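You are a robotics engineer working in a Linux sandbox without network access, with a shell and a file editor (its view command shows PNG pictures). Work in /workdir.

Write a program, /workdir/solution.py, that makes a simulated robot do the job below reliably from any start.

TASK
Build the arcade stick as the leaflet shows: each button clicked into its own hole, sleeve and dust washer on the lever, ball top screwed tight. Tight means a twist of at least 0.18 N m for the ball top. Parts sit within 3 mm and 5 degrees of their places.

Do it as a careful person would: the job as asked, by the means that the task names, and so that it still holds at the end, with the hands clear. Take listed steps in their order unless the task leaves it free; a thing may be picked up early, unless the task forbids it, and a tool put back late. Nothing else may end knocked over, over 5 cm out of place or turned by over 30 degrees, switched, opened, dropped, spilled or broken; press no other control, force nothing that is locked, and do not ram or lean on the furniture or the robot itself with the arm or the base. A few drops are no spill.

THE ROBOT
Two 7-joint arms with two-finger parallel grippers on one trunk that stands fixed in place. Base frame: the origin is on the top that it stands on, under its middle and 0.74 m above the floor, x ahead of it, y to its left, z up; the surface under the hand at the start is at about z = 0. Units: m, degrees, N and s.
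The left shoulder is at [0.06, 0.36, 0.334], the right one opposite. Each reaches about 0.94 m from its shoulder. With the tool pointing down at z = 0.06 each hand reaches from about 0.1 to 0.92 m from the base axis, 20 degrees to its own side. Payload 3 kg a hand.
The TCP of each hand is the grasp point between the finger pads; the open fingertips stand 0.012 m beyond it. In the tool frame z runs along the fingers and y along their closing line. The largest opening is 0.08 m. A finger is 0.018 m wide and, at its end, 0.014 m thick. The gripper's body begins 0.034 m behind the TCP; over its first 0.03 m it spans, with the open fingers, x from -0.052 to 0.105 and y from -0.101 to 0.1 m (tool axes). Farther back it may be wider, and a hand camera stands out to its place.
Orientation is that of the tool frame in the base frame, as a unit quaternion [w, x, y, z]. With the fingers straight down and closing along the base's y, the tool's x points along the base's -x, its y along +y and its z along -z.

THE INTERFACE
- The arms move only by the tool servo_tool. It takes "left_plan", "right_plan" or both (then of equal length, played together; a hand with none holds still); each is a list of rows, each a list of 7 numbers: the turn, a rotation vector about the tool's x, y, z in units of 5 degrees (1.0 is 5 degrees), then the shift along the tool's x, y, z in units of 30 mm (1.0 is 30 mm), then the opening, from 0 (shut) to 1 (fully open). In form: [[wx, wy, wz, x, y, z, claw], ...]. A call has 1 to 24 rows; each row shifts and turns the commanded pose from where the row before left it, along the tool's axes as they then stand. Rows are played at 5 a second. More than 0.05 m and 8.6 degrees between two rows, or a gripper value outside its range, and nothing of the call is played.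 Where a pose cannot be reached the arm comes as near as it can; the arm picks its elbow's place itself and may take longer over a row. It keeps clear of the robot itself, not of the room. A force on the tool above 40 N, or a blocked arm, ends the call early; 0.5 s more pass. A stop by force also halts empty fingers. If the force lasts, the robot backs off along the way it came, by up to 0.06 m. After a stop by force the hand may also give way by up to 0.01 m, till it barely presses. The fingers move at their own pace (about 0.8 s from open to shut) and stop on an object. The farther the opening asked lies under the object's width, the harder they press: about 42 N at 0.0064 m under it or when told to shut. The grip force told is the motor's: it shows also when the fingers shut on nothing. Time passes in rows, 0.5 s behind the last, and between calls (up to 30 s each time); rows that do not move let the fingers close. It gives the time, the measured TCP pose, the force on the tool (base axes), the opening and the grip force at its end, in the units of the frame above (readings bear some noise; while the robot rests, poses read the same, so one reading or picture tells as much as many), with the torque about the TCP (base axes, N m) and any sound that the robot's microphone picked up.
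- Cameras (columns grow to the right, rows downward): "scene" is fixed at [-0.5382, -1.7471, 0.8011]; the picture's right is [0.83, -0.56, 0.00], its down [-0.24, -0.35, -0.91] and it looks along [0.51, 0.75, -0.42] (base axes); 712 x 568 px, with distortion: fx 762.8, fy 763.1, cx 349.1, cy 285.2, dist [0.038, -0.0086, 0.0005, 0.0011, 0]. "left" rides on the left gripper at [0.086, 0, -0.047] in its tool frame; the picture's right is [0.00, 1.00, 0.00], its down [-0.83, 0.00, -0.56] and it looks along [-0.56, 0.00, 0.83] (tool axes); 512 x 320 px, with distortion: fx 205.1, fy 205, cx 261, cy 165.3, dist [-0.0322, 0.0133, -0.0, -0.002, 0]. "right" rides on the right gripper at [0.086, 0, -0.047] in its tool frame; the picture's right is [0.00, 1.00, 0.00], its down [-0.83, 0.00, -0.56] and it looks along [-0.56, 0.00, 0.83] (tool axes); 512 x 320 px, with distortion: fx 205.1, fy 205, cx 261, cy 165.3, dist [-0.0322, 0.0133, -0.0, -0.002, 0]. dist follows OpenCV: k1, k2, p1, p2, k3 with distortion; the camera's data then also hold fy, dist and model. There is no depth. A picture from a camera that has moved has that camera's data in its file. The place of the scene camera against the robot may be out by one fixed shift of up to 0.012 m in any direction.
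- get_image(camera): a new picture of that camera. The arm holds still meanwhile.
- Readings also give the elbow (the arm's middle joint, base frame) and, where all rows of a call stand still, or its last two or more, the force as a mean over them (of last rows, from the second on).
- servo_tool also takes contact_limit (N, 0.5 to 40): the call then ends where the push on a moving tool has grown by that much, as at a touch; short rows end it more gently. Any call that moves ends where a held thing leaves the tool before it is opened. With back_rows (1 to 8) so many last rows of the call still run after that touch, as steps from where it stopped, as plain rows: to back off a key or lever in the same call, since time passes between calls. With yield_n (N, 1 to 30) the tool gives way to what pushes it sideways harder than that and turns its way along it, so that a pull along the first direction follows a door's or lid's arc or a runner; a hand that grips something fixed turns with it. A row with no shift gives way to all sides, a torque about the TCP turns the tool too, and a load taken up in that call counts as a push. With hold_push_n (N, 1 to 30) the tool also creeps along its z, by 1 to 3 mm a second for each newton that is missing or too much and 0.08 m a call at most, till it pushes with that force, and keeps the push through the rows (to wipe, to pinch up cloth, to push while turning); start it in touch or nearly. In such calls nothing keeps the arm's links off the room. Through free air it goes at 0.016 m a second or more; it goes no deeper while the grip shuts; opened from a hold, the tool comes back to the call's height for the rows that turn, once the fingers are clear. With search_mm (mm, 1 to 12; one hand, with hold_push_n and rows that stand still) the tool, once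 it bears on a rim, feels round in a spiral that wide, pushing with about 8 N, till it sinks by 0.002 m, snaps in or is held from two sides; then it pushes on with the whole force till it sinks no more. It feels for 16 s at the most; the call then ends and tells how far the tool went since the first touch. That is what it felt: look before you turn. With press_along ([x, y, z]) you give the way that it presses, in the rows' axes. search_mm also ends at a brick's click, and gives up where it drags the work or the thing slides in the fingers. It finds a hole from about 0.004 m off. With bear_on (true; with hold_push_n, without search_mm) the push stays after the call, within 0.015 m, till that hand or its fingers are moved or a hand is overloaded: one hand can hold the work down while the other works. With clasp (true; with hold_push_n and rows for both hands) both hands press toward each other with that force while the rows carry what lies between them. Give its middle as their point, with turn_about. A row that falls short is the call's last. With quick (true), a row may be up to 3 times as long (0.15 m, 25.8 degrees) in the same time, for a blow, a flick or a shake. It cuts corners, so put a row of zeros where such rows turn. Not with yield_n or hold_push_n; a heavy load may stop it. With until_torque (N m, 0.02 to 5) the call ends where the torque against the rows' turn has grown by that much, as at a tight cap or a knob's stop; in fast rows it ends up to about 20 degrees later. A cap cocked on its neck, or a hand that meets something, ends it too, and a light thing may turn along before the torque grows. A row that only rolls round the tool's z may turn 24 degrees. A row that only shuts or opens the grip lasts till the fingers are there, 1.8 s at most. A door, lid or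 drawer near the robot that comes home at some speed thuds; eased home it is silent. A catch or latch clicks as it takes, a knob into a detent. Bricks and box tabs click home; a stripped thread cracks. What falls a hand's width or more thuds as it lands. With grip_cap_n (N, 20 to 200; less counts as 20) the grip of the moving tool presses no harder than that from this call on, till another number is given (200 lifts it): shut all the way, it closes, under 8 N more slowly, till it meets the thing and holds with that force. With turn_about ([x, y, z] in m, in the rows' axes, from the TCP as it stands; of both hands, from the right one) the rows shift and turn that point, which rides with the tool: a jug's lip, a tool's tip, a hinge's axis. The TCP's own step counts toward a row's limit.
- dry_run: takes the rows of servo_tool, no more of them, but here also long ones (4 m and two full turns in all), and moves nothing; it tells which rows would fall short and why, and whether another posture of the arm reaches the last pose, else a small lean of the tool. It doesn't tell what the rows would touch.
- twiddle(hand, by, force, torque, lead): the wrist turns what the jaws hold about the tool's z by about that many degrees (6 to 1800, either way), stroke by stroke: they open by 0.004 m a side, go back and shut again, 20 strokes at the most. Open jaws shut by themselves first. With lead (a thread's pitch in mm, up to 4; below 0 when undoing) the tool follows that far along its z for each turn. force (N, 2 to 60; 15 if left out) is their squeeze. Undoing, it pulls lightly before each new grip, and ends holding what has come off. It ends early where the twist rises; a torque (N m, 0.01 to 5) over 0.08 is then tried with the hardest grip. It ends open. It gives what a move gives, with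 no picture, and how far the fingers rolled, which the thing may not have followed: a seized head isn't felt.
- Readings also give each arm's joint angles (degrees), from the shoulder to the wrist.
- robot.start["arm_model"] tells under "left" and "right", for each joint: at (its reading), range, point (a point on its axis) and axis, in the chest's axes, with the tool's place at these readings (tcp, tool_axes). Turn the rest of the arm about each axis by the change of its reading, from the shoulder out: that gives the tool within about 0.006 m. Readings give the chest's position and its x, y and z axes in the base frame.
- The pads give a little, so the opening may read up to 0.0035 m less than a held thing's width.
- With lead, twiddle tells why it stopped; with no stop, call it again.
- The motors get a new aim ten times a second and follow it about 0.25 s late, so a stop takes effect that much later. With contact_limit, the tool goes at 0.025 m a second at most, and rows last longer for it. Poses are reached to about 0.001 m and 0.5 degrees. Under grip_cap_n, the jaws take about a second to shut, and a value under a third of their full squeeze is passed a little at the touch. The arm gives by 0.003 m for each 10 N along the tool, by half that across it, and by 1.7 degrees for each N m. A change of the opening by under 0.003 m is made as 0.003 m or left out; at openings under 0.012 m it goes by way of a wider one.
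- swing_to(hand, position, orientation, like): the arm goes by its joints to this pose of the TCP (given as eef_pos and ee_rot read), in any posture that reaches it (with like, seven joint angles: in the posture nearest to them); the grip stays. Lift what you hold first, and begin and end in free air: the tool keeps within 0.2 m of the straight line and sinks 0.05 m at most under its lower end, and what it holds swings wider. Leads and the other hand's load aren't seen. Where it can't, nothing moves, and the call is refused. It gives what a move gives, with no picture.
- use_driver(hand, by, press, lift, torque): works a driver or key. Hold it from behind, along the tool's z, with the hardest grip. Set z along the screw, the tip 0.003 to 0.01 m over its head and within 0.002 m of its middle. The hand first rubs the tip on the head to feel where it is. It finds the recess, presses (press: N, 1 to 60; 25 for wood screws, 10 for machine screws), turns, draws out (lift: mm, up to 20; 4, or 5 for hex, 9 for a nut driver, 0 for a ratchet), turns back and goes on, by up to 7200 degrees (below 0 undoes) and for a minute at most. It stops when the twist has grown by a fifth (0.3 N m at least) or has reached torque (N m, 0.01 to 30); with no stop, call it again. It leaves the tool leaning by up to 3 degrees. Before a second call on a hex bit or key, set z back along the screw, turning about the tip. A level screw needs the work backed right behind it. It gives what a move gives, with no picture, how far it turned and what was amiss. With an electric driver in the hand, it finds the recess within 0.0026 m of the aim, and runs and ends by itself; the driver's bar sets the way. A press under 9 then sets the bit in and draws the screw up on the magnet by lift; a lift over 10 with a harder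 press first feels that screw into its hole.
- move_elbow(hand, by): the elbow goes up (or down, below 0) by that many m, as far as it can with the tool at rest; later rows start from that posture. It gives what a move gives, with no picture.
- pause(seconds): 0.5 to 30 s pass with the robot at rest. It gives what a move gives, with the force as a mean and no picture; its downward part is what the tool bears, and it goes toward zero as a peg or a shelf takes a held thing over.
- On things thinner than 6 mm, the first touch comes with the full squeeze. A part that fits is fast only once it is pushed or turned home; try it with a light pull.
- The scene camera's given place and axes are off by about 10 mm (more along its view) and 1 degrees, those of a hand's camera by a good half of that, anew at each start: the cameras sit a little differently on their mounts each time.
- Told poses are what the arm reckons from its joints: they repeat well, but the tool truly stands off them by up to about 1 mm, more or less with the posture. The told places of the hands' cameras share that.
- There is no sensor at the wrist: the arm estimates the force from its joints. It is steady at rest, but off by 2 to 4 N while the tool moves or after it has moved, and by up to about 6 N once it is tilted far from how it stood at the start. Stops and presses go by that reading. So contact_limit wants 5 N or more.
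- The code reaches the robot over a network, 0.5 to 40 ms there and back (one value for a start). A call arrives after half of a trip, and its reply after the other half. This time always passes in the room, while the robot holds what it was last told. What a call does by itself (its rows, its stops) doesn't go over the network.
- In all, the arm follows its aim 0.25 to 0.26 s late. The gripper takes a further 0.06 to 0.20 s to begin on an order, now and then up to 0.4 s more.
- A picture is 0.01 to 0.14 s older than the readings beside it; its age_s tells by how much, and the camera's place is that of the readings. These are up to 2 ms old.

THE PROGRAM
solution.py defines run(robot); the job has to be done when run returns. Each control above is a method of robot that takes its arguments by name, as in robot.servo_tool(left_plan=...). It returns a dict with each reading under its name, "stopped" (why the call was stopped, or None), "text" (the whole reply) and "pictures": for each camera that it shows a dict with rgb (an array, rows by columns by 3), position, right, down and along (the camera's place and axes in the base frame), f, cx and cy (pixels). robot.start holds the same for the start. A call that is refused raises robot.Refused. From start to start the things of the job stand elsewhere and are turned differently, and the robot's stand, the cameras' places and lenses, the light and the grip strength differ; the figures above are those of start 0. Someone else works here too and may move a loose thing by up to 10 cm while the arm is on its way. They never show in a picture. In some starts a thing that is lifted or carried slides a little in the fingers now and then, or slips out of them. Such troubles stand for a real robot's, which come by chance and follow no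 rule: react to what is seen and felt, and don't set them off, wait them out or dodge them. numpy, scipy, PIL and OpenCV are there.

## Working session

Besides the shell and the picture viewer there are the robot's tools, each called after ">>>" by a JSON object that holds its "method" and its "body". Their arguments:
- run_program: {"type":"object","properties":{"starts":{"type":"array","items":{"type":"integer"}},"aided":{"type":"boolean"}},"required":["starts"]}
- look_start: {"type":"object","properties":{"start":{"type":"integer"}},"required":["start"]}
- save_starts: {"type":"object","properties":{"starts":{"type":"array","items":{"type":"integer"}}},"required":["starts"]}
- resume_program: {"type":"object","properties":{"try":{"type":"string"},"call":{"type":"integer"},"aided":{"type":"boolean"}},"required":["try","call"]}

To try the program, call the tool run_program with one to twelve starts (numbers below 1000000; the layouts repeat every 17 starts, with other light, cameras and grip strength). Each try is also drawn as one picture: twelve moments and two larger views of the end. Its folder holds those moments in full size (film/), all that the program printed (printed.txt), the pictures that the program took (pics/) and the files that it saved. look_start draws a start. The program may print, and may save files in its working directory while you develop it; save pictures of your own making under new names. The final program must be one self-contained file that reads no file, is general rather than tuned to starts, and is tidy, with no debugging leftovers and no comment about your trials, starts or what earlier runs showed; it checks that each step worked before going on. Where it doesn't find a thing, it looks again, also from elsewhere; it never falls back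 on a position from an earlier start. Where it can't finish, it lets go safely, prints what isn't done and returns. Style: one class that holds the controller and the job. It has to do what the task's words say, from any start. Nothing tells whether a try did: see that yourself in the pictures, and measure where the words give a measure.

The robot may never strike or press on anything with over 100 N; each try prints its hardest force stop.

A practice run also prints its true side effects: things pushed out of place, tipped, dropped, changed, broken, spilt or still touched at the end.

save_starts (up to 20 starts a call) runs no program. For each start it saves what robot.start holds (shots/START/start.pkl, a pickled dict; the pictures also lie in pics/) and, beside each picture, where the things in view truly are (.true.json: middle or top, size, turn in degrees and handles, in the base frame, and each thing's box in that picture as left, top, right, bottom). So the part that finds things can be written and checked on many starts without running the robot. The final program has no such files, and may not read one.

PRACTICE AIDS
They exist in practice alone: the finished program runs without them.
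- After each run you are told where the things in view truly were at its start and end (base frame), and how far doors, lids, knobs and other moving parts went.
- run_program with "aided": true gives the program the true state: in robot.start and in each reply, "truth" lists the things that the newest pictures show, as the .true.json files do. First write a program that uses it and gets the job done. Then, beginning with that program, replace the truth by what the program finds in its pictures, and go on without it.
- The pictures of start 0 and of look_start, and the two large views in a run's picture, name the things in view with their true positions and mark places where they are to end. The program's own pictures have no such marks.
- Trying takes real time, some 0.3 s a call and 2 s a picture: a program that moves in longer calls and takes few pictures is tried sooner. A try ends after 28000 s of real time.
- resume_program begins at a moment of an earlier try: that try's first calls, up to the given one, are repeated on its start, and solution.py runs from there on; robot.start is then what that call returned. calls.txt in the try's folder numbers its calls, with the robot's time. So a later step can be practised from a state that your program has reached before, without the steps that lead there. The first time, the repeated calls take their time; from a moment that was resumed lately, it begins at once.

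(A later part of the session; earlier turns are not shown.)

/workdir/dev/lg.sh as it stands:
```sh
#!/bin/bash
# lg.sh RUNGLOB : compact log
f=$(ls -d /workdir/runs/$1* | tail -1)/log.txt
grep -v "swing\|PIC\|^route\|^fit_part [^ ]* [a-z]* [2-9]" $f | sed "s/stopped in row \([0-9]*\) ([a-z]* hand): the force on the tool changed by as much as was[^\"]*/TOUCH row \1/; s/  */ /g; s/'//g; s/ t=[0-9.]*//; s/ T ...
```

>>> {"method": "run_program", "body": {"starts": [408,409,410,411,414,415,420,424], "aided": true}}

```text
start 408: the program ran to its end; ended at 644 s after 431 calls; force stops 1, the hardest at 40 N; side effects: none; picture: runs/041_start408/film.png
truly, at the start (base frame, m): arcade stick case middle [0.361, -0.445, 0.044], turned -88.0 degrees; shaft sleeve middle [0.184, -0.227, 0.015], turned 22.0 degrees; dust washer middle [0.33, -0.227, 0.023], turned 91.0 degrees; orange arcade button middle [0.187, -0.538, 0.017], turned 84.0 degrees; pink arcade button middle [0.199, -0.727, 0.017], turned -146.0 degrees; white arcade button middle [0.105, -0.563, 0.017], turned -47.0 degrees; teal arcade button middle [0.288, -0.709, 0.017], turned 31.0 degrees; blue arcade button middle [0.17, -0.431, 0.017], turned 142.0 degrees; yellow arcade button middle [0.205, -0.624, 0.017], turned -78.0 degrees; ball top middle [0.422, -0.226, 0.027], turned 162.0 degrees; wiring chart middle [0.639, 0.16, 0.14], turned -90.0 degrees; blue plug middle [0.414, -0.036, 0.006], turned 90.0 degrees; blue plug middle [0.414, -0.091, 0.006], turned 90.0 degrees; green plug middle [0.414, 0.021, 0.006], turned 90.0 degrees; switch board middle [0.51, 0.16, 0.031], turned -90.0 degrees; green plug middle [0.414, 0.076, 0.006], turned 90.0 degrees
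truly, at the end (base frame, m): arcade stick case middle [0.361, -0.445, 0.044], turned -88.0 degrees; shaft sleeve middle [0.367, -0.366, 0.063], turned 53.0 degrees; dust washer middle [0.367, -0.366, 0.053], turned 82.0 degrees; orange arcade button middle [0.355, -0.491, 0.045], turned -22.0 degrees; pink arcade button middle [0.395, -0.537, 0.045], turned -94.0 degrees; white arcade button middle [0.34, -0.452, 0.045], turned 23.0 degrees; teal arcade button middle [0.397, -0.496, 0.045], turned 68.0 degrees; blue arcade button middle [0.353, -0.532, 0.045], turned 88.0 degrees; yellow arcade button middle [0.382, -0.456, 0.045], turned -92.0 degrees; ball top middle [0.367, -0.367, 0.095], turned 163.0 degrees
real 725 done 9

start 409: the program ran to its end; ended at 809 s after 528 calls; force stops 1, the hardest at 40 N; side effects: none; picture: runs/041_start409/film.png
truly, at the start (base frame, m): arcade stick case middle [0.324, -0.234, 0.044], turned -96.0 degrees; shaft sleeve middle [0.447, -0.222, 0.015], turned 35.0 degrees; dust washer middle [0.349, -0.025, 0.023], turned 95.0 degrees; orange arcade button middle [0.196, -0.423, 0.017], turned 105.0 degrees; pink arcade button middle [0.243, -0.49, 0.017], turned -70.0 degrees; white arcade button middle [0.092, -0.228, 0.017], turned 135.0 degrees; teal arcade button middle [0.169, -0.211, 0.017], turned 69.0 degrees; blue arcade button middle [0.152, -0.512, 0.017], turned 80.0 degrees; yellow arcade button middle [0.431, -0.47, 0.017], turned 152.0 degrees; ball top middle [0.181, -0.036, 0.017], turned -38.0 degrees; arcade stick leaflet middle [0.582, -0.217, 0.133], turned -90.0 degrees; blue plug middle [0.414, 0.109, 0.006], turned 90.0 degrees; peg block middle [0.349,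 -0.025, 0.014], turned -85.0 degrees; blue plug middle [0.414, 0.164, 0.006], turned 90.0 degrees; green plug middle [0.414, 0.221, 0.006], turned 90.0 degrees; gamepad leaflet middle [0.469, -0.76, 0.133], turned -90.0 degrees
truly, at the end (base frame, m): arcade stick case middle [0.324, -0.234, 0.044], turned -95.0 degrees; shaft sleeve middle [0.339, -0.157, 0.063], turned 24.0 degrees; dust washer middle [0.34, -0.157, 0.053], turned 89.0 degrees; orange arcade button middle [0.311, -0.279, 0.045], turned 147.0 degrees; pink arcade button middle [0.346, -0.329, 0.045], turned -142.0 degrees; white arcade button middle [0.301, -0.238, 0.045], turned 28.0 degrees; teal arcade button middle [0.352, -0.289, 0.045], turned 102.0 degrees; blue arcade button middle [0.304, -0.319, 0.045], turned -160.0 degrees; yellow arcade button middle [0.342, -0.248, 0.045], turned 147.0 degrees; ball top middle [0.339, -0.157, 0.095], turned 73.0 degrees
real 940 done 9

start 410: the program ran to its end; ended at 609 s after 417 calls; force stops 0; side effects: none; picture: runs/041_start410/film.png
truly, at the start (base frame, m): arcade stick case middle [0.35, -0.147, 0.044], turned -87.0 degrees; shaft sleeve middle [0.354, 0.024, 0.015], turned -176.0 degrees; dust washer middle [0.281, 0.086, 0.023], turned 89.0 degrees; orange arcade button middle [0.167, -0.045, 0.017], turned -52.0 degrees; pink arcade button middle [0.344, -0.341, 0.017], turned -83.0 degrees; white arcade button middle [0.2, -0.241, 0.017], turned 173.0 degrees; teal arcade button middle [0.215, -0.295, 0.017], turned 77.0 degrees; blue arcade button middle [0.25, -0.409, 0.017], turned -58.0 degrees; yellow arcade button middle [0.435, -0.336, 0.017], turned 170.0 degrees; ball top middle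 [0.234, 0.168, 0.017], turned 137.0 degrees; arcade stick leaflet middle [0.606, -0.164, 0.133], turned -83.0 degrees; gamepad leaflet middle [0.469, -0.66, 0.133], turned -90.0 degrees; peg block middle [0.281, 0.086, 0.014], turned -91.0 degrees; blue plug middle [0.414, 0.209, 0.006], turned 90.0 degrees
truly, at the end (base frame, m): arcade stick case middle [0.35, -0.146, 0.044], turned -87.0 degrees; shaft sleeve middle [0.353, -0.068, 0.063], turned 173.0 degrees; dust washer middle [0.353, -0.069, 0.053], turned 76.0 degrees; orange arcade button middle [0.344, -0.193, 0.045], turned -154.0 degrees; pink arcade button middle [0.386, -0.237, 0.045], turned -73.0 degrees; white arcade button middle [0.328, -0.153, 0.045], turned -125.0 degrees; teal arcade button middle [0.387, -0.196, 0.045], turned 128.0 degrees; blue arcade button middle [0.343, -0.234, 0.045], turned -52.0 degrees; yellow arcade button middle [0.37, -0.157, 0.045], turned -174.0 degrees; ball top middle [0.353, -0.068, 0.095], turned 155.0 degrees
real 667 done 9

start 411: the program ran to its end; ended at 693 s after 457 calls; force stops 1, the hardest at 40 N; side effects: none; picture: runs/041_start411/film.png
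truly, at the start (base frame, m): arcade stick case middle [0.351, -0.459, 0.044], turned -94.0 degrees; shaft sleeve middle [0.197, -0.401, 0.015], turned -27.0 degrees; dust washer middle [0.371, -0.25, 0.023], turned 91.0 degrees; orange arcade button middle [0.179, -0.722, 0.017], turned 1.0 degrees; pink arcade button middle [0.203, -0.596, 0.017], turned 30.0 degrees; white arcade button middle [0.208, -0.474, 0.017], turned -98.0 degrees; teal arcade button middle [0.14, -0.632, 0.017], turned -92.0 degrees; blue arcade button middle [0.277, -0.675, 0.017], turned 102.0 degrees; yellow arcade button middle [0.42, -0.662, 0.017], turned -170.0 degrees; ball top middle [0.203, -0.24, 0.017], turned -8.0 degrees; wiring chart middle [0.639, 0.16, 0.14], turned -90.0 degrees; blue plug middle [0.414, -0.036, 0.006], turned 90.0 degrees; blue plug middle [0.414, -0.091, 0.006], turned 90.0 degrees; green plug middle [0.414, 0.021, 0.006], turned 90.0 degrees; switch board middle [0.51, 0.16, 0.031], turned -90.0 degrees; green plug middle [0.414, 0.076, 0.006], turned 90.0 degrees
truly, at the end (base frame, m): arcade stick case middle [0.351, -0.459, 0.044], turned -94.0 degrees; shaft sleeve middle [0.366, -0.381, 0.063], turned -65.0 degrees; dust washer middle [0.366, -0.382, 0.053], turned -46.0 degrees; orange arcade button middle [0.34, -0.504, 0.045], turned 65.0 degrees; pink arcade button middle [0.375, -0.554, 0.045], turned 99.0 degrees; white arcade button middle [0.329, -0.463, 0.045], turned -61.0 degrees; teal arcade button middle [0.381, -0.513, 0.045], turned -89.0 degrees; blue arcade button middle [0.334, -0.545, 0.045], turned 91.0 degrees; yellow arcade button middle [0.37, -0.472, 0.045], turned -163.0 degrees; ball top middle [0.365, -0.382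, 0.095], turned 173.0 degrees
real 758 done 9

start 414: the program ran to its end; ended at 608 s after 403 calls; force stops 0; side effects: none; picture: runs/041_start414/film.png
truly, at the start (base frame, m): arcade stick case middle [0.347, -0.104, 0.044], turned -90.0 degrees; shaft sleeve middle [0.204, -0.116, 0.015], turned 157.0 degrees; dust washer middle [0.289, 0.123, 0.023], turned 99.0 degrees; orange arcade button middle [0.119, -0.141, 0.017], turned -117.0 degrees; pink arcade button middle [0.25, -0.43, 0.017], turned 126.0 degrees; white arcade button middle [0.194, -0.171, 0.017], turned -76.0 degrees; teal arcade button middle [0.261, -0.331, 0.017], turned 136.0 degrees; blue arcade button middle [0.371, -0.324, 0.017], turned 63.0 degrees; yellow arcade button middle [0.392, -0.389, 0.017], turned -88.0 degrees; ball top middle [0.519, 0.081, 0.017], turned 152.0 degrees; gamepad leaflet middle [0.469, -0.66, 0.133], turned -90.0 degrees; arcade stick leaflet middle [0.592, -0.2, 0.133], turned -87.0 degrees; peg block middle [0.289, 0.123, 0.014], turned -81.0 degrees; blue plug middle [0.414, 0.209, 0.006], turned 90.0 degrees
truly, at the end (base frame, m): arcade stick case middle [0.348, -0.103, 0.044], turned -91.0 degrees; shaft sleeve middle [0.356, -0.024, 0.063], turned 177.0 degrees; dust washer middle [0.356, -0.024, 0.053], turned 83.0 degrees; orange arcade button middle [0.339, -0.149, 0.045], turned 167.0 degrees; pink arcade button middle [0.378, -0.196, 0.045], turned 127.0 degrees; white arcade button middle [0.326, -0.109, 0.045], turned -103.0 degrees; teal arcade button middle [0.381, -0.155, 0.045], turned 158.0 degrees; blue arcade button middle [0.336, -0.19, 0.045], turned 83.0 degrees; yellow arcade button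 middle [0.367, -0.115, 0.045], turned 10.0 degrees; ball top middle [0.356, -0.025, 0.095], turned 43.0 degrees
real 674 done 9

start 415: the program ran to its end; ended at 594 s after 400 calls; force stops 1, the hardest at 40 N; side effects: none; picture: runs/041_start415/film.png
truly, at the start (base frame, m): arcade stick case middle [0.356, -0.125, 0.044], turned -86.0 degrees; shaft sleeve middle [0.083, -0.042, 0.015], turned -166.0 degrees; dust washer middle [0.253, 0.115, 0.023], turned 112.0 degrees; orange arcade button middle [0.212, -0.248, 0.017], turned 46.0 degrees; pink arcade button middle [0.313, -0.33, 0.017], turned -19.0 degrees; white arcade button middle [0.184, -0.039, 0.017], turned -23.0 degrees; teal arcade button middle [0.37, -0.393, 0.017], turned 160.0 degrees; blue arcade button middle [0.149, -0.166, 0.017], turned 125.0 degrees; yellow arcade button middle [0.576, -0.38, 0.017], turned 75.0 degrees; ball top middle [0.4, 0.137, 0.017], turned 149.0 degrees; arcade stick leaflet middle [0.567, -0.096, 0.133], turned -89.0 degrees; gamepad leaflet middle [0.469, -0.66, 0.133], turned -90.0 degrees; blue plug middle [0.414, 0.209, 0.006], turned 90.0 degrees
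truly, at the end (base frame, m): arcade stick case middle [0.357, -0.124, 0.044], turned -87.0 degrees; shaft sleeve middle [0.36, -0.046, 0.063], turned -163.0 degrees; dust washer middle [0.36, -0.047, 0.053], turned 85.0 degrees; orange arcade button middle [0.352, -0.17, 0.045], turned 104.0 degrees; pink arcade button middle [0.393, -0.215, 0.045], turned -21.0 degrees; white arcade button middle [0.335, -0.131, 0.045], turned -36.0 degrees; teal arcade button middle [0.394, -0.174, 0.045], turned -163.0 degrees; blue arcade button middle [0.351, -0.212, 0.045], turned 102.0 degrees; yellow arcade button middle [0.378, -0.135, 0.045], turned 113.0 degrees; ball top middle [0.36, -0.046, 0.095], turned 72.0 degrees
real 675 done 9

start 420: the program ran to its end; ended at 625 s after 421 calls; force stops 4, the hardest at 40 N; side effects: none; picture: runs/041_start420/film.png
truly, at the start (base frame, m): arcade stick case middle [0.342, -0.138, 0.044], turned -88.0 degrees; shaft sleeve middle [0.221, -0.11, 0.015], turned -71.0 degrees; dust washer middle [0.302, 0.106, 0.023], turned 116.0 degrees; orange arcade button middle [0.532, -0.352, 0.017], turned -110.0 degrees; pink arcade button middle [0.277, -0.345, 0.017], turned 94.0 degrees; white arcade button middle [0.459, -0.374, 0.017], turned -100.0 degrees; teal arcade button middle [0.153, -0.184, 0.017], turned -114.0 degrees; blue arcade button middle [0.09, -0.163, 0.017], turned -22.0 degrees; yellow arcade button middle [0.269, -0.414, 0.017], turned -43.0 degrees; ball top middle [0.439, 0.144, 0.017], turned 13.0 degrees; arcade stick leaflet middle [0.588, -0.071, 0.133], turned -87.0 degrees; gamepad leaflet middle [0.469, -0.66, 0.133], turned -90.0 degrees; peg block middle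 [0.302, 0.106, 0.014], turned -64.0 degrees; blue plug middle [0.414, 0.209, 0.006], turned 90.0 degrees
truly, at the end (base frame, m): arcade stick case middle [0.341, -0.138, 0.044], turned -88.0 degrees; shaft sleeve middle [0.347, -0.06, 0.063], turned -71.0 degrees; dust washer middle [0.347, -0.06, 0.053], turned 113.0 degrees; orange arcade button middle [0.335, -0.184, 0.045], turned -93.0 degrees; pink arcade button middle [0.375, -0.23, 0.045], turned 117.0 degrees; white arcade button middle [0.32, -0.144, 0.045], turned -91.0 degrees; teal arcade button middle [0.377, -0.189, 0.045], turned 175.0 degrees; blue arcade button middle [0.333, -0.225, 0.045], turned 28.0 degrees; yellow arcade button middle [0.362, -0.149, 0.045], turned -23.0 degrees; ball top middle [0.347, -0.059, 0.095], turned 141.0 degrees
real 681 done 9

start 424: the program ran to its end; ended at 685 s after 459 calls; force stops 2, the hardest at 40 N; side effects: none; picture: runs/041_start424/film.png
truly, at the start (base frame, m): arcade stick case middle [0.34, -0.33, 0.044], turned -90.0 degrees; shaft sleeve middle [0.136, -0.145, 0.015], turned -57.0 degrees; dust washer middle [0.33, -0.115, 0.023], turned 90.0 degrees; orange arcade button middle [0.193, -0.361, 0.017], turned 45.0 degrees; pink arcade button middle [0.176, -0.258, 0.017], turned -142.0 degrees; white arcade button middle [0.246, -0.591, 0.017], turned -72.0 degrees; teal arcade button middle [0.134, -0.628, 0.017], turned -49.0 degrees; blue arcade button middle [0.388, -0.6, 0.017], turned 4.0 degrees; yellow arcade button middle [0.354, -0.514, 0.017], turned -67.0 degrees; ball top middle [0.451, -0.154, 0.017], turned 91.0 degrees; arcade stick leaflet middle [0.605, -0.282, 0.133], turned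 -95.0 degrees; blue plug middle [0.414, 0.009, 0.006], turned 90.0 degrees; blue plug middle [0.414, 0.064, 0.006], turned 90.0 degrees; green plug middle [0.414, 0.121, 0.006], turned 90.0 degrees; peg block middle [0.33, -0.115, 0.014], turned -90.0 degrees; blue lead middle [0.294, 0.036, 0.003]
truly, at the end (base frame, m): arcade stick case middle [0.34, -0.33, 0.044], turned -90.0 degrees; shaft sleeve middle [0.348, -0.252, 0.063], turned -34.0 degrees; dust washer middle [0.348, -0.252, 0.053], turned 88.0 degrees; orange arcade button middle [0.332, -0.376, 0.045], turned 145.0 degrees; pink arcade button middle [0.371, -0.422, 0.045], turned -97.0 degrees; white arcade button middle [0.318, -0.336, 0.045], turned -80.0 degrees; teal arcade button middle [0.374, -0.381, 0.045], turned 53.0 degrees; blue arcade button middle [0.329, -0.417, 0.045], turned -23.0 degrees; yellow arcade button middle [0.36, -0.341, 0.045], turned -23.0 degrees; ball top middle [0.348, -0.252, 0.095], turned 43.0 degrees
real 752 done 9
```

```bash
cd /workdir && grep -H SAY runs/041_*/log.txt | sed 's/runs.041_start//; s/.log.txt//' | cut -c1-150; grep -c "snap" runs/041_*/log.txt; cat runs/041_start409/printed.txt | head; ls runs/041_start409
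```

```text
408:SAY The ball top withstands a twist of at least 0.25 N m.
408:SAY The arcade stick is built.
409:SAY pink: it has slipped from the fingers
409:SAY blue: it sits askew and doesn't go down
409:SAY The ball top withstands a twist of at least 0.26 N m.
409:SAY The arcade stick is built.
410:SAY white: the left arm was held up: out of reach
410:SAY The ball top withstands a twist of at least 0.27 N m.
410:SAY The arcade stick is built.
411:SAY The ball top withstands a twist of at least 0.22 N m.
411:SAY The arcade stick is built.
414:SAY The ball top withstands a twist of at least 0.33 N m.
414:SAY The arcade stick is built.
415:SAY The ball top withstands a twist of at least 0.35 N m.
415:SAY The arcade stick is built.
420:SAY orange: the right arm was held up: stopped in row 1 (right hand): the force on the tool passed its limit at 40 N (the readings are from after 
420:SAY The ball top withstands a twist of at least 0.26 N m.
420:SAY The arcade stick is built.
424:SAY The ball top withstands a twist of at least 0.26 N m.
424:SAY The arcade stick is built.
runs/041_start408/log.txt:6
runs/041_start409/log.txt:6
runs/041_start410/log.txt:6
runs/041_start411/log.txt:6
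runs/041_start414/log.txt:6
runs/041_start415/log.txt:6
runs/041_start420/log.txt:6
runs/041_start424/log.txt:6
real 940 done 9
calls.txt
film
film.png
log.txt
pics
printed.txt
solution.py
views.pkl
```

View /workdir/runs/041_start409/film.png

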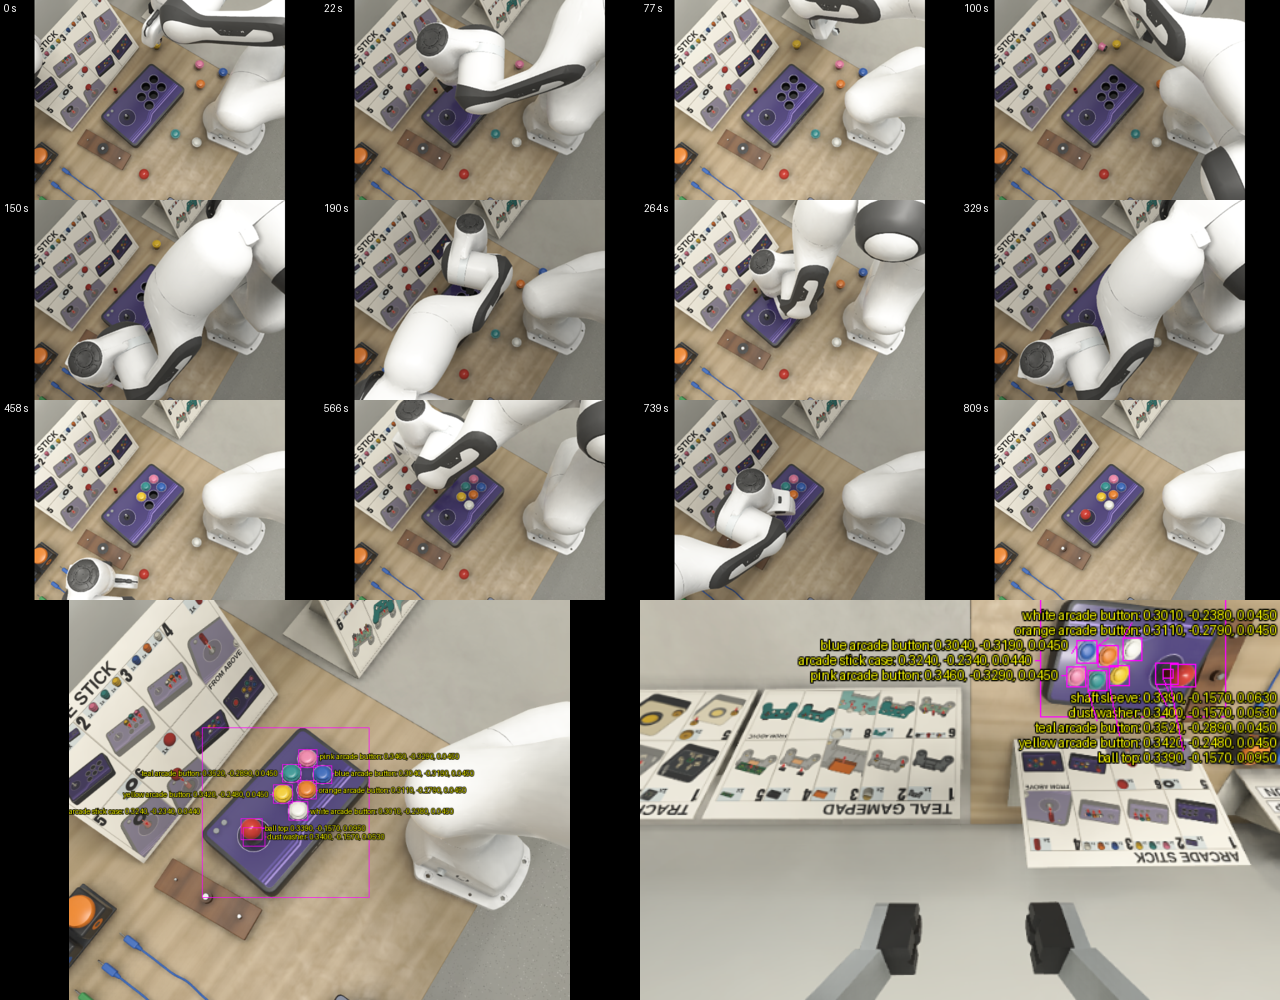

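```bash
cd /workdir && cat dev/pre.sh; dev/pre.sh 041_start420 "SAY orange" 7 6 230; echo; dev/pre.sh 041_start410 "SAY white" 6 5 230
```

```text
#!/bin/bash
# pre.sh RUN PATTERN BEFORE AFTER [width]
/workdir/dev/lg.sh $1 ${5:-170} | grep -B$3 -A$4 "$2"
 #195 servo r n2 [ 0.3351 -0.1846 0.0726] w 0.0395 F [-0.3 1.2 1.2] 
 #196 servo r n5 [ 0.3344 -0.1852 0.1117] w 0.0395 F [-1.1 0.9 -0.9] 
 #197 servo r n2 [ 0.3345 -0.1852 0.1116] w 0.0 F [-1.1 0.9 -0.9] 
fit_case [ 0.3415 -0.1379 0.0532] -88.31 d [-0.2 0.1 0.1] TRUE [0.342, -0.138, 0.044] tilt 0
 #201 servo r n11 [ 0.3348 -0.1845 0.0798] w 0.0 F [-0.1 0.3 0.5] cl7 
 #202 servo r n18 [ 0.3352 -0.1838 0.0741] w 0.0 F [-2.8 -1.6 0.6] cl18 {stopped: stopped in row 11 (right hand): the force on the tool passed its limit at 40 N (the readings are from after the stop); the commanded pose is now the
 #203 servo r n5 [ 0.3353 -0.1837 0.0739] w 0.0 F [-1. 0.5 -0.3] {stopped: stopped in row 1 (right hand): the force on the tool passed its limit at 40 N (the readings are from after the stop); the commanded pose is now the measure
SAY orange: the right arm was held up: stopped in row 1 (right hand): the force on the tool passed its limit at 40 N (the readings are from after the stop); the commanded pose is now the measured one
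 #204 servo r n9 [ 0.3359 -0.1834 0.1085] w 0.0 F [-1.1 0.4 -0.9] cl14 
 #205 servo r n2 [ 0.3358 -0.1835 0.1083] w 0.0 F [-1.2 0.4 -0.9] 
fit_case [ 0.3417 -0.1377 0.0531] -88.31 d [ 0.2 0.2 -0.1] TRUE [0.342, -0.138, 0.044] tilt 0
 #209 servo r n10 [ 0.335 -0.1837 0.0791] w 0.0 F [-0.8 0.5 -0.3] cl7 
 #210 servo r n18 [ 0.3359 -0.1837 0.0735] w 0.0 F [-0.2 -0.1 0.9] cl18 {stopped: "TOUCH row 12"
 #211 servo r n5 [ 0.3342 -0.1838 0.1185] w 0.0 F [-0.5 0.7 -0.2] 

recognise white (([ 0.2007, -0.2412, 0.0258]), ([0., 0., 1.])) m0.81 TRUE [0.2, -0.241, 0.017] tilt 0
plan_taking left roll -0 3.6 yaw -12 tilt 12 [ 69. 36. 6. 106. 10. 44. 54.]
 #207 servo l n2 [ 0.2412 -0.2673 0.1459] w 0.0464 F [-1.3 -0.4 2.6] 
 #208 servo l n6 [ 0.2243 -0.2626 0.1072] w 0.0464 F [-2.2 0. 5.8] 
 #209 servo l n6 [ 0.2006 -0.2512 0.0791] w 0.0464 F [-0.1 -1. 2.5] 
 #210 servo l n6 [ 0.1964 -0.2485 0.0735] w 0.0464 F [ 0.2 -1.3 2.2] {left hand out of reach, approached as far as the arm can: "row 2 (row 2: the arm would meet the robots body; short by 0.007 m and 1.0 degrees)"}
SAY white: the left arm was held up: out of reach
 #211 servo l n9 [ 0.1966 -0.2486 0.1089] w 0.0464 F [-0.3 -1.3 1.6] cl14 
recognise white (([ 0.2006, -0.2414, 0.0258]), ([0., 0., 1.])) m0.82 TRUE [0.2, -0.241, 0.017] tilt 0
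plan_taking left roll 0 5.1 yaw -107 tilt -12 [ 67. 31. 9. 121. 5. 19. -38.]
 #220 servo l n2 [ 0.2389 -0.2712 0.1447] w 0.0464 F [-2.9 1.8 2.2] 
fit_part white 1 [ 0.2004 -0.2428 0.0258] d [-0.2 -1.3 0. ] lean 0 met [0.78] TRUE [0.2, -0.241, 0.017] tilt 0
```

```bash
cd /workdir && grep -h "snap" runs/041_*/log.txt | sed 's/ T \[.*\] {.contact_limit.: / lim /' | cut -c1-250 | head -30
```

```text
  #73 t=124.2 servo r n17 [ 0.3955 -0.5371  0.0737] w 0.0 F [-1.5  0.   0.3] lim 18} {'stopped': "stopped in row 11 (right hand): the force on the tool changed by as much as was asked; the commanded pose now lies on the row's line, as far along as th
  #100 t=159.8 servo r n17 [ 0.3976 -0.4962  0.0733] w 0.0 F [-0.2  0.4 -0.4] lim 18} {'stopped': "stopped in row 12 (right hand): the force on the tool changed by as much as was asked; the commanded pose now lies on the row's line, as far along as t
  #128 t=197.0 servo r n17 [ 0.3813 -0.4573  0.0735] w 0.0002 F [ 1.   0.5 -0.6] lim 18} {'stopped': 'stopped in row 9 (right hand): the force on the tool passed its limit at 40 N (the readings are from after the stop); the commanded pose is now the 
  #183 t=282.2 servo r n23 [ 0.3532 -0.5328  0.0735] w 0.0 F [ 0.4 -0.5 -2.7] lim 18} {'stopped': "stopped in row 17 (right hand): the force on the tool changed by as much as was asked; the commanded pose now lies on the row's line, as far along as t
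  #213 t=325.6 servo r n18 [ 0.3553 -0.4923  0.0735] w 0.0 F [-0.3  1.2 -0.1] lim 18} {'stopped': "stopped in row 11 (right hand): the force on the tool changed by as much as was asked; the commanded pose now lies on the row's line, as far along as t
  #244 t=368.9 servo r n17 [ 0.3418 -0.4534  0.0745] w 0.0 F [-0.2 -1.   0.1] lim 18} {'stopped': "stopped in row 10 (right hand): the force on the tool changed by as much as was asked; the commanded pose now lies on the row's line, as far along as t
  #112 t=188.1 servo l n17 [ 0.3458 -0.3306  0.0744] w 0.0 F [-0.2 -0.9  0.6] lim 18} {'stopped': "stopped in row 14 (left hand): the force on the tool changed by as much as was asked; the commanded pose now lies on the row's line, as far along as th
  #141 t=228.7 servo l n17 [ 0.3524 -0.2902  0.0738] w 0.0 F [-0.1  0.5  1.1] lim 18} {'stopped': "stopped in row 15 (left hand): the force on the tool changed by as much as was asked; the commanded pose now lies on the row's line, as far along as th
  #176 t=278.6 servo l n18 [ 0.3427 -0.2478  0.0737] w 0.0 F [-0.2  0.   0.2] lim 18} {'stopped': "stopped in row 16 (left hand): the force on the tool changed by as much as was asked; the commanded pose now lies on the row's line, as far along as th
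  #242 t=388.7 servo l n23 [ 0.3047 -0.3196  0.074 ] w 0.0 F [-0.2  0.6  1.7] lim 18} {'stopped': "stopped in row 20 (left hand): the force on the tool changed by as much as was asked; the commanded pose now lies on the row's line, as far along as th
  #297 t=480.7 servo l n13 [ 0.3118 -0.2793  0.0738] w 0.0 F [-4.3  9.6 22.4] lim 30} {'heard': 'snap'}
  #347 t=551.6 servo l n18 [ 0.3017 -0.2392  0.0737] w 0.0 F [-1.   1.3  1.4] lim 18} {'stopped': "stopped in row 15 (left hand): the force on the tool changed by as much as was asked; the commanded pose now lies on the row's line, as far along as th
  #73 t=113.1 servo l n21 [ 0.3856 -0.2386  0.0736] w 0.0 F [0.3 0.1 3.1] lim 18} {'stopped': "stopped in row 19 (left hand): the force on the tool changed by as much as was asked; the commanded pose now lies on the row's line, as far along as the to
  #107 t=161.6 servo l n17 [ 0.3863 -0.1975  0.0735] w 0.0 F [-0.1  0.4  2.2] lim 18} {'stopped': "stopped in row 14 (left hand): the force on the tool changed by as much as was asked; the commanded pose now lies on the row's line, as far along as th
  #138 t=205.5 servo r n17 [ 0.3712 -0.1577  0.0737] w 0.0 F [0.  2.  0.7] lim 18} {'stopped': "stopped in row 11 (right hand): the force on the tool changed by as much as was asked; the commanded pose now lies on the row's line, as far along as the 
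  #172 t=257.7 servo l n24 [ 0.3426 -0.2351  0.0735] w 0.0 F [-0.5  0.5  4.2] lim 18} {'stopped': "stopped in row 21 (left hand): the force on the tool changed by as much as was asked; the commanded pose now lies on the row's line, as far along as th
  #200 t=296.8 servo l n17 [ 0.3439 -0.1943  0.0733] w 0.0 F [-1.2  1.3  4.6] lim 18} {'stopped': "stopped in row 13 (left hand): the force on the tool changed by as much as was asked; the commanded pose now lies on the row's line, as far along as th
  #242 t=359.1 servo l n23 [ 0.3296 -0.1535  0.0735] w 0.0 F [0.6 0.7 3. ] lim 18} {'stopped': "stopped in row 19 (left hand): the force on the tool changed by as much as was asked; the commanded pose now lies on the row's line, as far along as the t
  #74 t=119.5 servo r n17 [ 0.3748 -0.5541  0.0737] w 0.0 F [-2.3  0.9  0.8] lim 18} {'stopped': "stopped in row 13 (right hand): the force on the tool changed by as much as was asked; the commanded pose now lies on the row's line, as far along as th
  #101 t=154.9 servo r n17 [ 0.3808 -0.5131  0.0738] w 0.0 F [-1.8  0.7  1.2] lim 18} {'stopped': "stopped in row 12 (right hand): the force on the tool changed by as much as was asked; the commanded pose now lies on the row's line, as far along as t
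  #129 t=191.3 servo r n18 [ 0.3701 -0.4732  0.0735] w 0.0 F [-1.4  1.3  1.1] lim 18} {'stopped': "stopped in row 9 (right hand): the force on the tool changed by as much as was asked; the commanded pose now lies on the row's line, as far along as th
  #156 t=230.1 servo r n24 [ 0.3327 -0.5458  0.0735] w 0.0 F [-1.5  0.6  0. ] lim 18} {'stopped': "stopped in row 19 (right hand): the force on the tool changed by as much as was asked; the commanded pose now lies on the row's line, as far along as t
  #183 t=266.2 servo r n18 [ 0.34   -0.5046  0.0735] w 0.0 F [-1.  -0.2  0.1] lim 18} {'stopped': "stopped in row 12 (right hand): the force on the tool changed by as much as was asked; the commanded pose now lies on the row's line, as far along as t
  #215 t=316.6 servo r n17 [ 0.3293 -0.4633  0.0734] w 0.0 F [-1.3  1.9  2.2] lim 18} {'stopped': "stopped in row 9 (right hand): the force on the tool changed by as much as was asked; the commanded pose now lies on the row's line, as far along as th
  #69 t=117.5 servo l n18 [ 0.3775 -0.1962  0.0736] w 0.0 F [ 1.3  0.3 -0.2] lim 18} {'stopped': "stopped in row 15 (left hand): the force on the tool changed by as much as was asked; the commanded pose now lies on the row's line, as far along as the
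  #99 t=161.2 servo l n18 [ 0.3805 -0.1554  0.0736] w 0.0 F [ 1.6 -0.5  1.4] lim 18} {'stopped': "stopped in row 14 (left hand): the force on the tool changed by as much as was asked; the commanded pose now lies on the row's line, as far along as the
  #132 t=207.7 servo r n18 [ 0.3661 -0.1157  0.0732] w 0.0 F [ 0.2 -0.2  0.5] lim 18} {'stopped': "stopped in row 13 (right hand): the force on the tool changed by as much as was asked; the commanded pose now lies on the row's line, as far along as t
  #161 t=252.7 servo l n18 [ 0.336  -0.1909  0.0738] w 0.0 F [ 1.8 -1.5  0.3] lim 18} {'stopped': "stopped in row 14 (left hand): the force on the tool changed by as much as was asked; the commanded pose now lies on the row's line, as far along as th
  #194 t=298.3 servo l n16 [ 0.3387 -0.15    0.0739] w 0.0 F [-0.1 -0.8  1.6] lim 18} {'stopped': "stopped in row 13 (left hand): the force on the tool changed by as much as was asked; the commanded pose now lies on the row's line, as far along as th
  #222 t=335.9 servo l n18 [ 0.3254 -0.1095  0.0737] w 0.0 F [-1.4 -0.9  1.1] lim 18} {'stopped': "stopped in row 14 (left hand): the force on the tool changed by as much as was asked; the commanded pose now lies on the row's line, as far along as th
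```

```bash
cd /workdir && for f in $(grep -l "slipped" runs/0{25,27,28,29,32,37,41}_*/log.txt 2>/dev/null); do r=$(basename $(dirname $f)); echo "== $r"; grep -B3 -A30 "slipped" $f | grep -E "slipped|recognise|servo|swing" | awk 'NR<=4 || /recognise/' | head -6 | sed 's/ T \[[^]]*\]//; s/  */ /g' | cut -c1-190; done
```

```text
== 025_start204
 #346 t=524.4 swing l n0 [ 0.367 -0.3652 0.1715] w 0.0343 F [ 1.9 -0.5 1.1] ('dq 0', [61.0, 54.0, 9.0, 60.0, -3.0, 63.0, -51.0]) 
SAY washer: it has slipped from the fingers
 #348 t=529.1 servo l n9 [ 0.2228 -0.1897 0.1303] w 0.0 F [-1. 0.5 1.1] {'contact_limit': 12} 
 #350 t=532.2 servo l n2 [ 0.2229 -0.1897 0.1303] w 0.0585 F [-1. 0.4 0.6] 
recognise [0.2s] washer (array([ 0.2174, -0.1848, 0.0049]), array([0., 0., 1.])) TRUE [0.218, -0.185, 0.001] tilt 0 yaw -6.0 z [0.0, 0.002]
== 032_start310
 #403 t=618.9 swing l n0 [0.4099 0.36 0.5492] w 0.046 F [ 0.3 -0.2 -2.1] ('dq 1', [1.0, -35.0, -1.0, 120.0, -0.0, 95.0, 0.0]) 
SAY ball: it has slipped from the fingers
 #406 t=625.7 servo r n2 [ 0.4082 -0.3654 0.1423] w 0.046 F [-0.2 0.1 0.8] 
 #407 t=627.2 servo r n5 [ 0.4069 -0.3652 0.1829] w 0.046 F [-1.5 -0.4 -0.3] 
recognise [0.6s] ball (array([ 0.1624, -0.2929, 0.0165]), array([-0., -0., 1.])) m0.24 TRUE [0.165, -0.294, 0.017] tilt 0 yaw 67.0 z [0.0, 0.034]
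== 032_start316
 #320 t=480.8 swing r n0 [ 0.3627 -0.5357 0.5485] w 0.0241 F [-0.2 1.3 1. ] ('dq 1', [-31.0, -35.0, 0.0, 120.0, 0.0, 95.0, -30.0]) 
 #321 t=484.6 swing l n0 [ 0.2296 -0.13 0.0697] w 0.0332 F [-0.9 -0.5 0. ] ('dq 4', [44.0, 28.0, 22.0, 125.0, 19.0, 41.0, -132.0]) 
 #323 t=487.4 servo l n11 [ 0.2294 -0.1301 0.0292] w 0.0332 F [ 0.6 1.1 -0.1] {'contact_limit': 7} 
SAY ball: it has slipped from the fingers
recognise [0.5s] ball (array([-0.0094, -0.0682, 0.0165]), array([-0., -0., 1.])) m0.47 TRUE [-0.007, -0.068, 0.018] tilt 38 yaw 42.0 z [-0.007, 0.043]
== 037_start350
 #244 t=472.4 swing r n0 [ 0.5679 -0.2071 0.1673] w 0.013 F [ 0. -0.5 0.3] ('dq 0', [86.0, 41.0, -69.0, 120.0, 28.0, 59.0, 108.0]) 
 #245 t=474.8 swing r n0 [ 0.4901 -0.1875 0.182 ] w 0.013 F [1.2 0. 0.9] ('dq 3', [72.0, 14.0, -53.0, 129.0, 18.0, 63.0, 44.0]) 
 #246 t=478.1 swing r n0 [ 0.4466 -0.3079 0.1684] w 0.013 F [1.4 0.4 0.6] ('dq 9', [41.0, -2.0, -38.0, 146.0, 16.0, 54.0, -57.0]) 
SAY sleeve: it has slipped from the fingers
recognise [0.5s] sleeve (array([ 0.3944, -0.3188, 0.0674]), array([0., 0., 1.])) m0.98 TRUE [0.395, -0.319, 0.067] tilt 0 yaw -2.0 z [0.052, 0.082]
recognise [0.6s] ball (array([ 0.328 , -0.1145, 0.0165]), array([ 0., -0., 1.])) m0.92 TRUE [0.328, -0.116, 0.017] tilt 137 yaw -127.0 z [-0.008, 0.042]
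== 037_start353
 #289 t=491.1 servo l n11 [ 0.4122 -0.1293 0.0709] w 0.0333 F [-0.3 -0.5 -1.5] {'contact_limit': 12} 
 #290 t=492.2 swing l n0 [ 0.4116 -0.1299 0.1155] w 0.034 F [-1.4 -0.3 -1. ] ('dq 0', [80.0, 30.0, -27.0, 115.0, 21.0, 40.0, 103.0]) 
SAY ball: it has slipped from the fingers
 #292 t=495.2 servo l n9 [ 0.412 -0.13 0.1507] w 0.0 F [-0.9 -0.1 -0.6] {'contact_limit': 14} 
recognise [0.5s] ball (array([ 0.4294, -0.1248, 0.0165]), array([-0., -0., 1.])) m0.86 TRUE [0.43, -0.124, 0.018] tilt 62 yaw -80.0 z [-0.009, 0.044]
== 041_start409
 #50 t=84.9 servo r n1 [ 0.2433 -0.4908 0.0298] w 0.0459 F [0.2 1.9 0.1] 
 #51 t=86.8 servo r n2 [ 0.2433 -0.4908 0.0298] w 0.0322 F [0.2 2.3 0.4] 
 #52 t=89.3 servo r n10 [ 0.2469 -0.4952 0.0784] w 0.0322 F [-0.8 1.3 -3.1] {'contact_limit': 12} 
SAY pink: it has slipped from the fingers
```

```bash
cd /workdir && dev/pre.sh 032_start310 "SAY ball: it has slipped" 12 3 200; echo; dev/pre.sh 032_start316 "SAY ball: it has slipped" 14 3 200; sed -n '401,406p' runs/032_start310/calls.txt | cut -c1-200;  sed -n '321,326p' runs/032_start316/calls.txt | cut -c1-200
```

```text
 #364 servo l n5 [ 0.35 -0.3997 0.057 ] w 0.046 F [ 0.8 0.7 -0.6] 
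recognise ball (([ 0.3907, -0.3916, 0.0165]), ([ 0., -0., 1.])) m0.96 TRUE [0.391, -0.392, 0.017] tilt 137
recognise ball (([ 0.3903, -0.3919, 0.0165]), ([-0., 0., 1.])) m0.94 TRUE [0.391, -0.392, 0.017] tilt 137
find_bore 0.4990960525113624 [ 0.1676 -0.6459 -0.7448] 138.1415799834907 TRUE [0.391, -0.392, 0.017] tilt 137
plan_taking right rough roll 0 53.7 yaw 85 tilt -0 [ -6. 4. 0. 167. -0. 9. -90.]
 #385 servo r n2 [ 0.4215 -0.3583 0.1361] w 0.055 F [-0.4 0.3 -0.3] 
fit_part ball 1 [ 0.3899 -0.3909 0.0158] d [-0.4 1. -0.7] lean 138 met [0.9] TRUE [0.391, -0.392, 0.017] tilt 137
 #391 servo r n14 [ 0.3898 -0.3913 0.0202] w 0.055 F [-1. -0.6 -0.9] cl9 
 #392 servo r n1 [ 0.3898 -0.3913 0.0202] w 0.055 F [-0.2 0.1 -2.6] 
 #393 servo r n2 [ 0.3898 -0.3913 0.0202] w 0.0335 F [-0.4 -0.1 -2.5] 
 #394 servo r n12 [ 0.39 -0.3905 0.0712] w 0.0335 F [ 0.9 -1. -3.9] cl12 
find_bore 0.04719023719128349 [-0.6183 0.7651 -0.1801] 100.37320469472293 TRUE [0.448, -0.064, 0.507] tilt 113
SAY ball: it has slipped from the fingers
 #405 pause r n0 [ 0.4082 -0.3654 0.1424] w 0.0 F [0.2 0.1 0.8] {seconds: 1} 
 #406 servo r n2 [ 0.4082 -0.3654 0.1423] w 0.046 F [-0.2 0.1 0.8] 
 #407 servo r n5 [ 0.4069 -0.3652 0.1829] w 0.046 F [-1.5 -0.4 -0.3] 

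 #283 servo l n17 [ 0.3744 -0.3255 0.0665] w 0.0197 F [-2.5 -1.3 1.2] cl6 {stopped: "TOUCH row 10"
 #284 servo l n5 [ 0.3734 -0.3242 0.1111] w 0.0197 F [-2.5 0.2 2.2] 
===== ball call 284 pic 55 t 424.6
recognise ball (([ 0.1383, -0.2445, 0.0165]), ([-0., -0., 1.])) m0.91 TRUE [0.138, -0.245, 0.017] tilt 0
find_bore 0.025796216164344028 [-0. -0. 1.] 5.51544993744702e-11 TRUE [0.138, -0.245, 0.017] tilt 0
plan_taking left rough roll -0 6.4 yaw -133 tilt -26 [ 51. 35. 29. 124. 28. 12. -85.]
 #304 servo l n2 [ 0.2455 -0.298 0.1417] w 0.0477 F [-2. 1. 1.2] 
fit_part ball 1 [ 0.1378 -0.2453 0.0165] d [-0.6 -0.9 -0. ] lean 0 met [0.87] TRUE [0.138, -0.245, 0.017] tilt 0
 #309 servo l n14 [ 0.1386 -0.2437 0.0204] w 0.0477 F [-1.6 2.9 2.7] cl9 
 #310 servo l n1 [ 0.1389 -0.244 0.0206] w 0.0477 F [-1.4 2.1 2.5] 
 #311 servo l n2 [ 0.1391 -0.244 0.0206] w 0.0335 F [-1.5 2. 2.7] 
 #312 servo l n11 [ 0.146 -0.2365 0.0676] w 0.0335 F [-1.9 1.5 -0.1] cl12 
find_bore 0.5837845170136654 [0.4116 0.9025 0.1267] 82.72244263216231 TRUE [0.449, 0.065, 0.506] tilt 83
 #323 servo l n11 [ 0.2294 -0.1301 0.0292] w 0.0332 F [ 0.6 1.1 -0.1] cl7 
SAY ball: it has slipped from the fingers
 #325 servo l n9 [ 0.2301 -0.1297 0.0527] w 0.0 F [0.9 0. 0.2] cl14 
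 #326 pause r n0 [ 0.363 -0.5353 0.5486] w 0.0241 F [-0.3 1.5 0.7] {seconds: 1} 
 #327 servo l n2 [ 0.2301 -0.1298 0.0526] w 0.0463 F [0.9 0.1 0.3] 
401 615.8 s swing_to
402 615.8 s get_image
403 618.9 s swing_to
404 622.6 s swing_to
405 624.2 s pause
406 625.7 s servo_tool
321 484.6 s swing_to
322 484.7 s dry_run
323 487.4 s servo_tool
324 490.4 s servo_tool
325 492.8 s servo_tool
326 494.2 s pause
```

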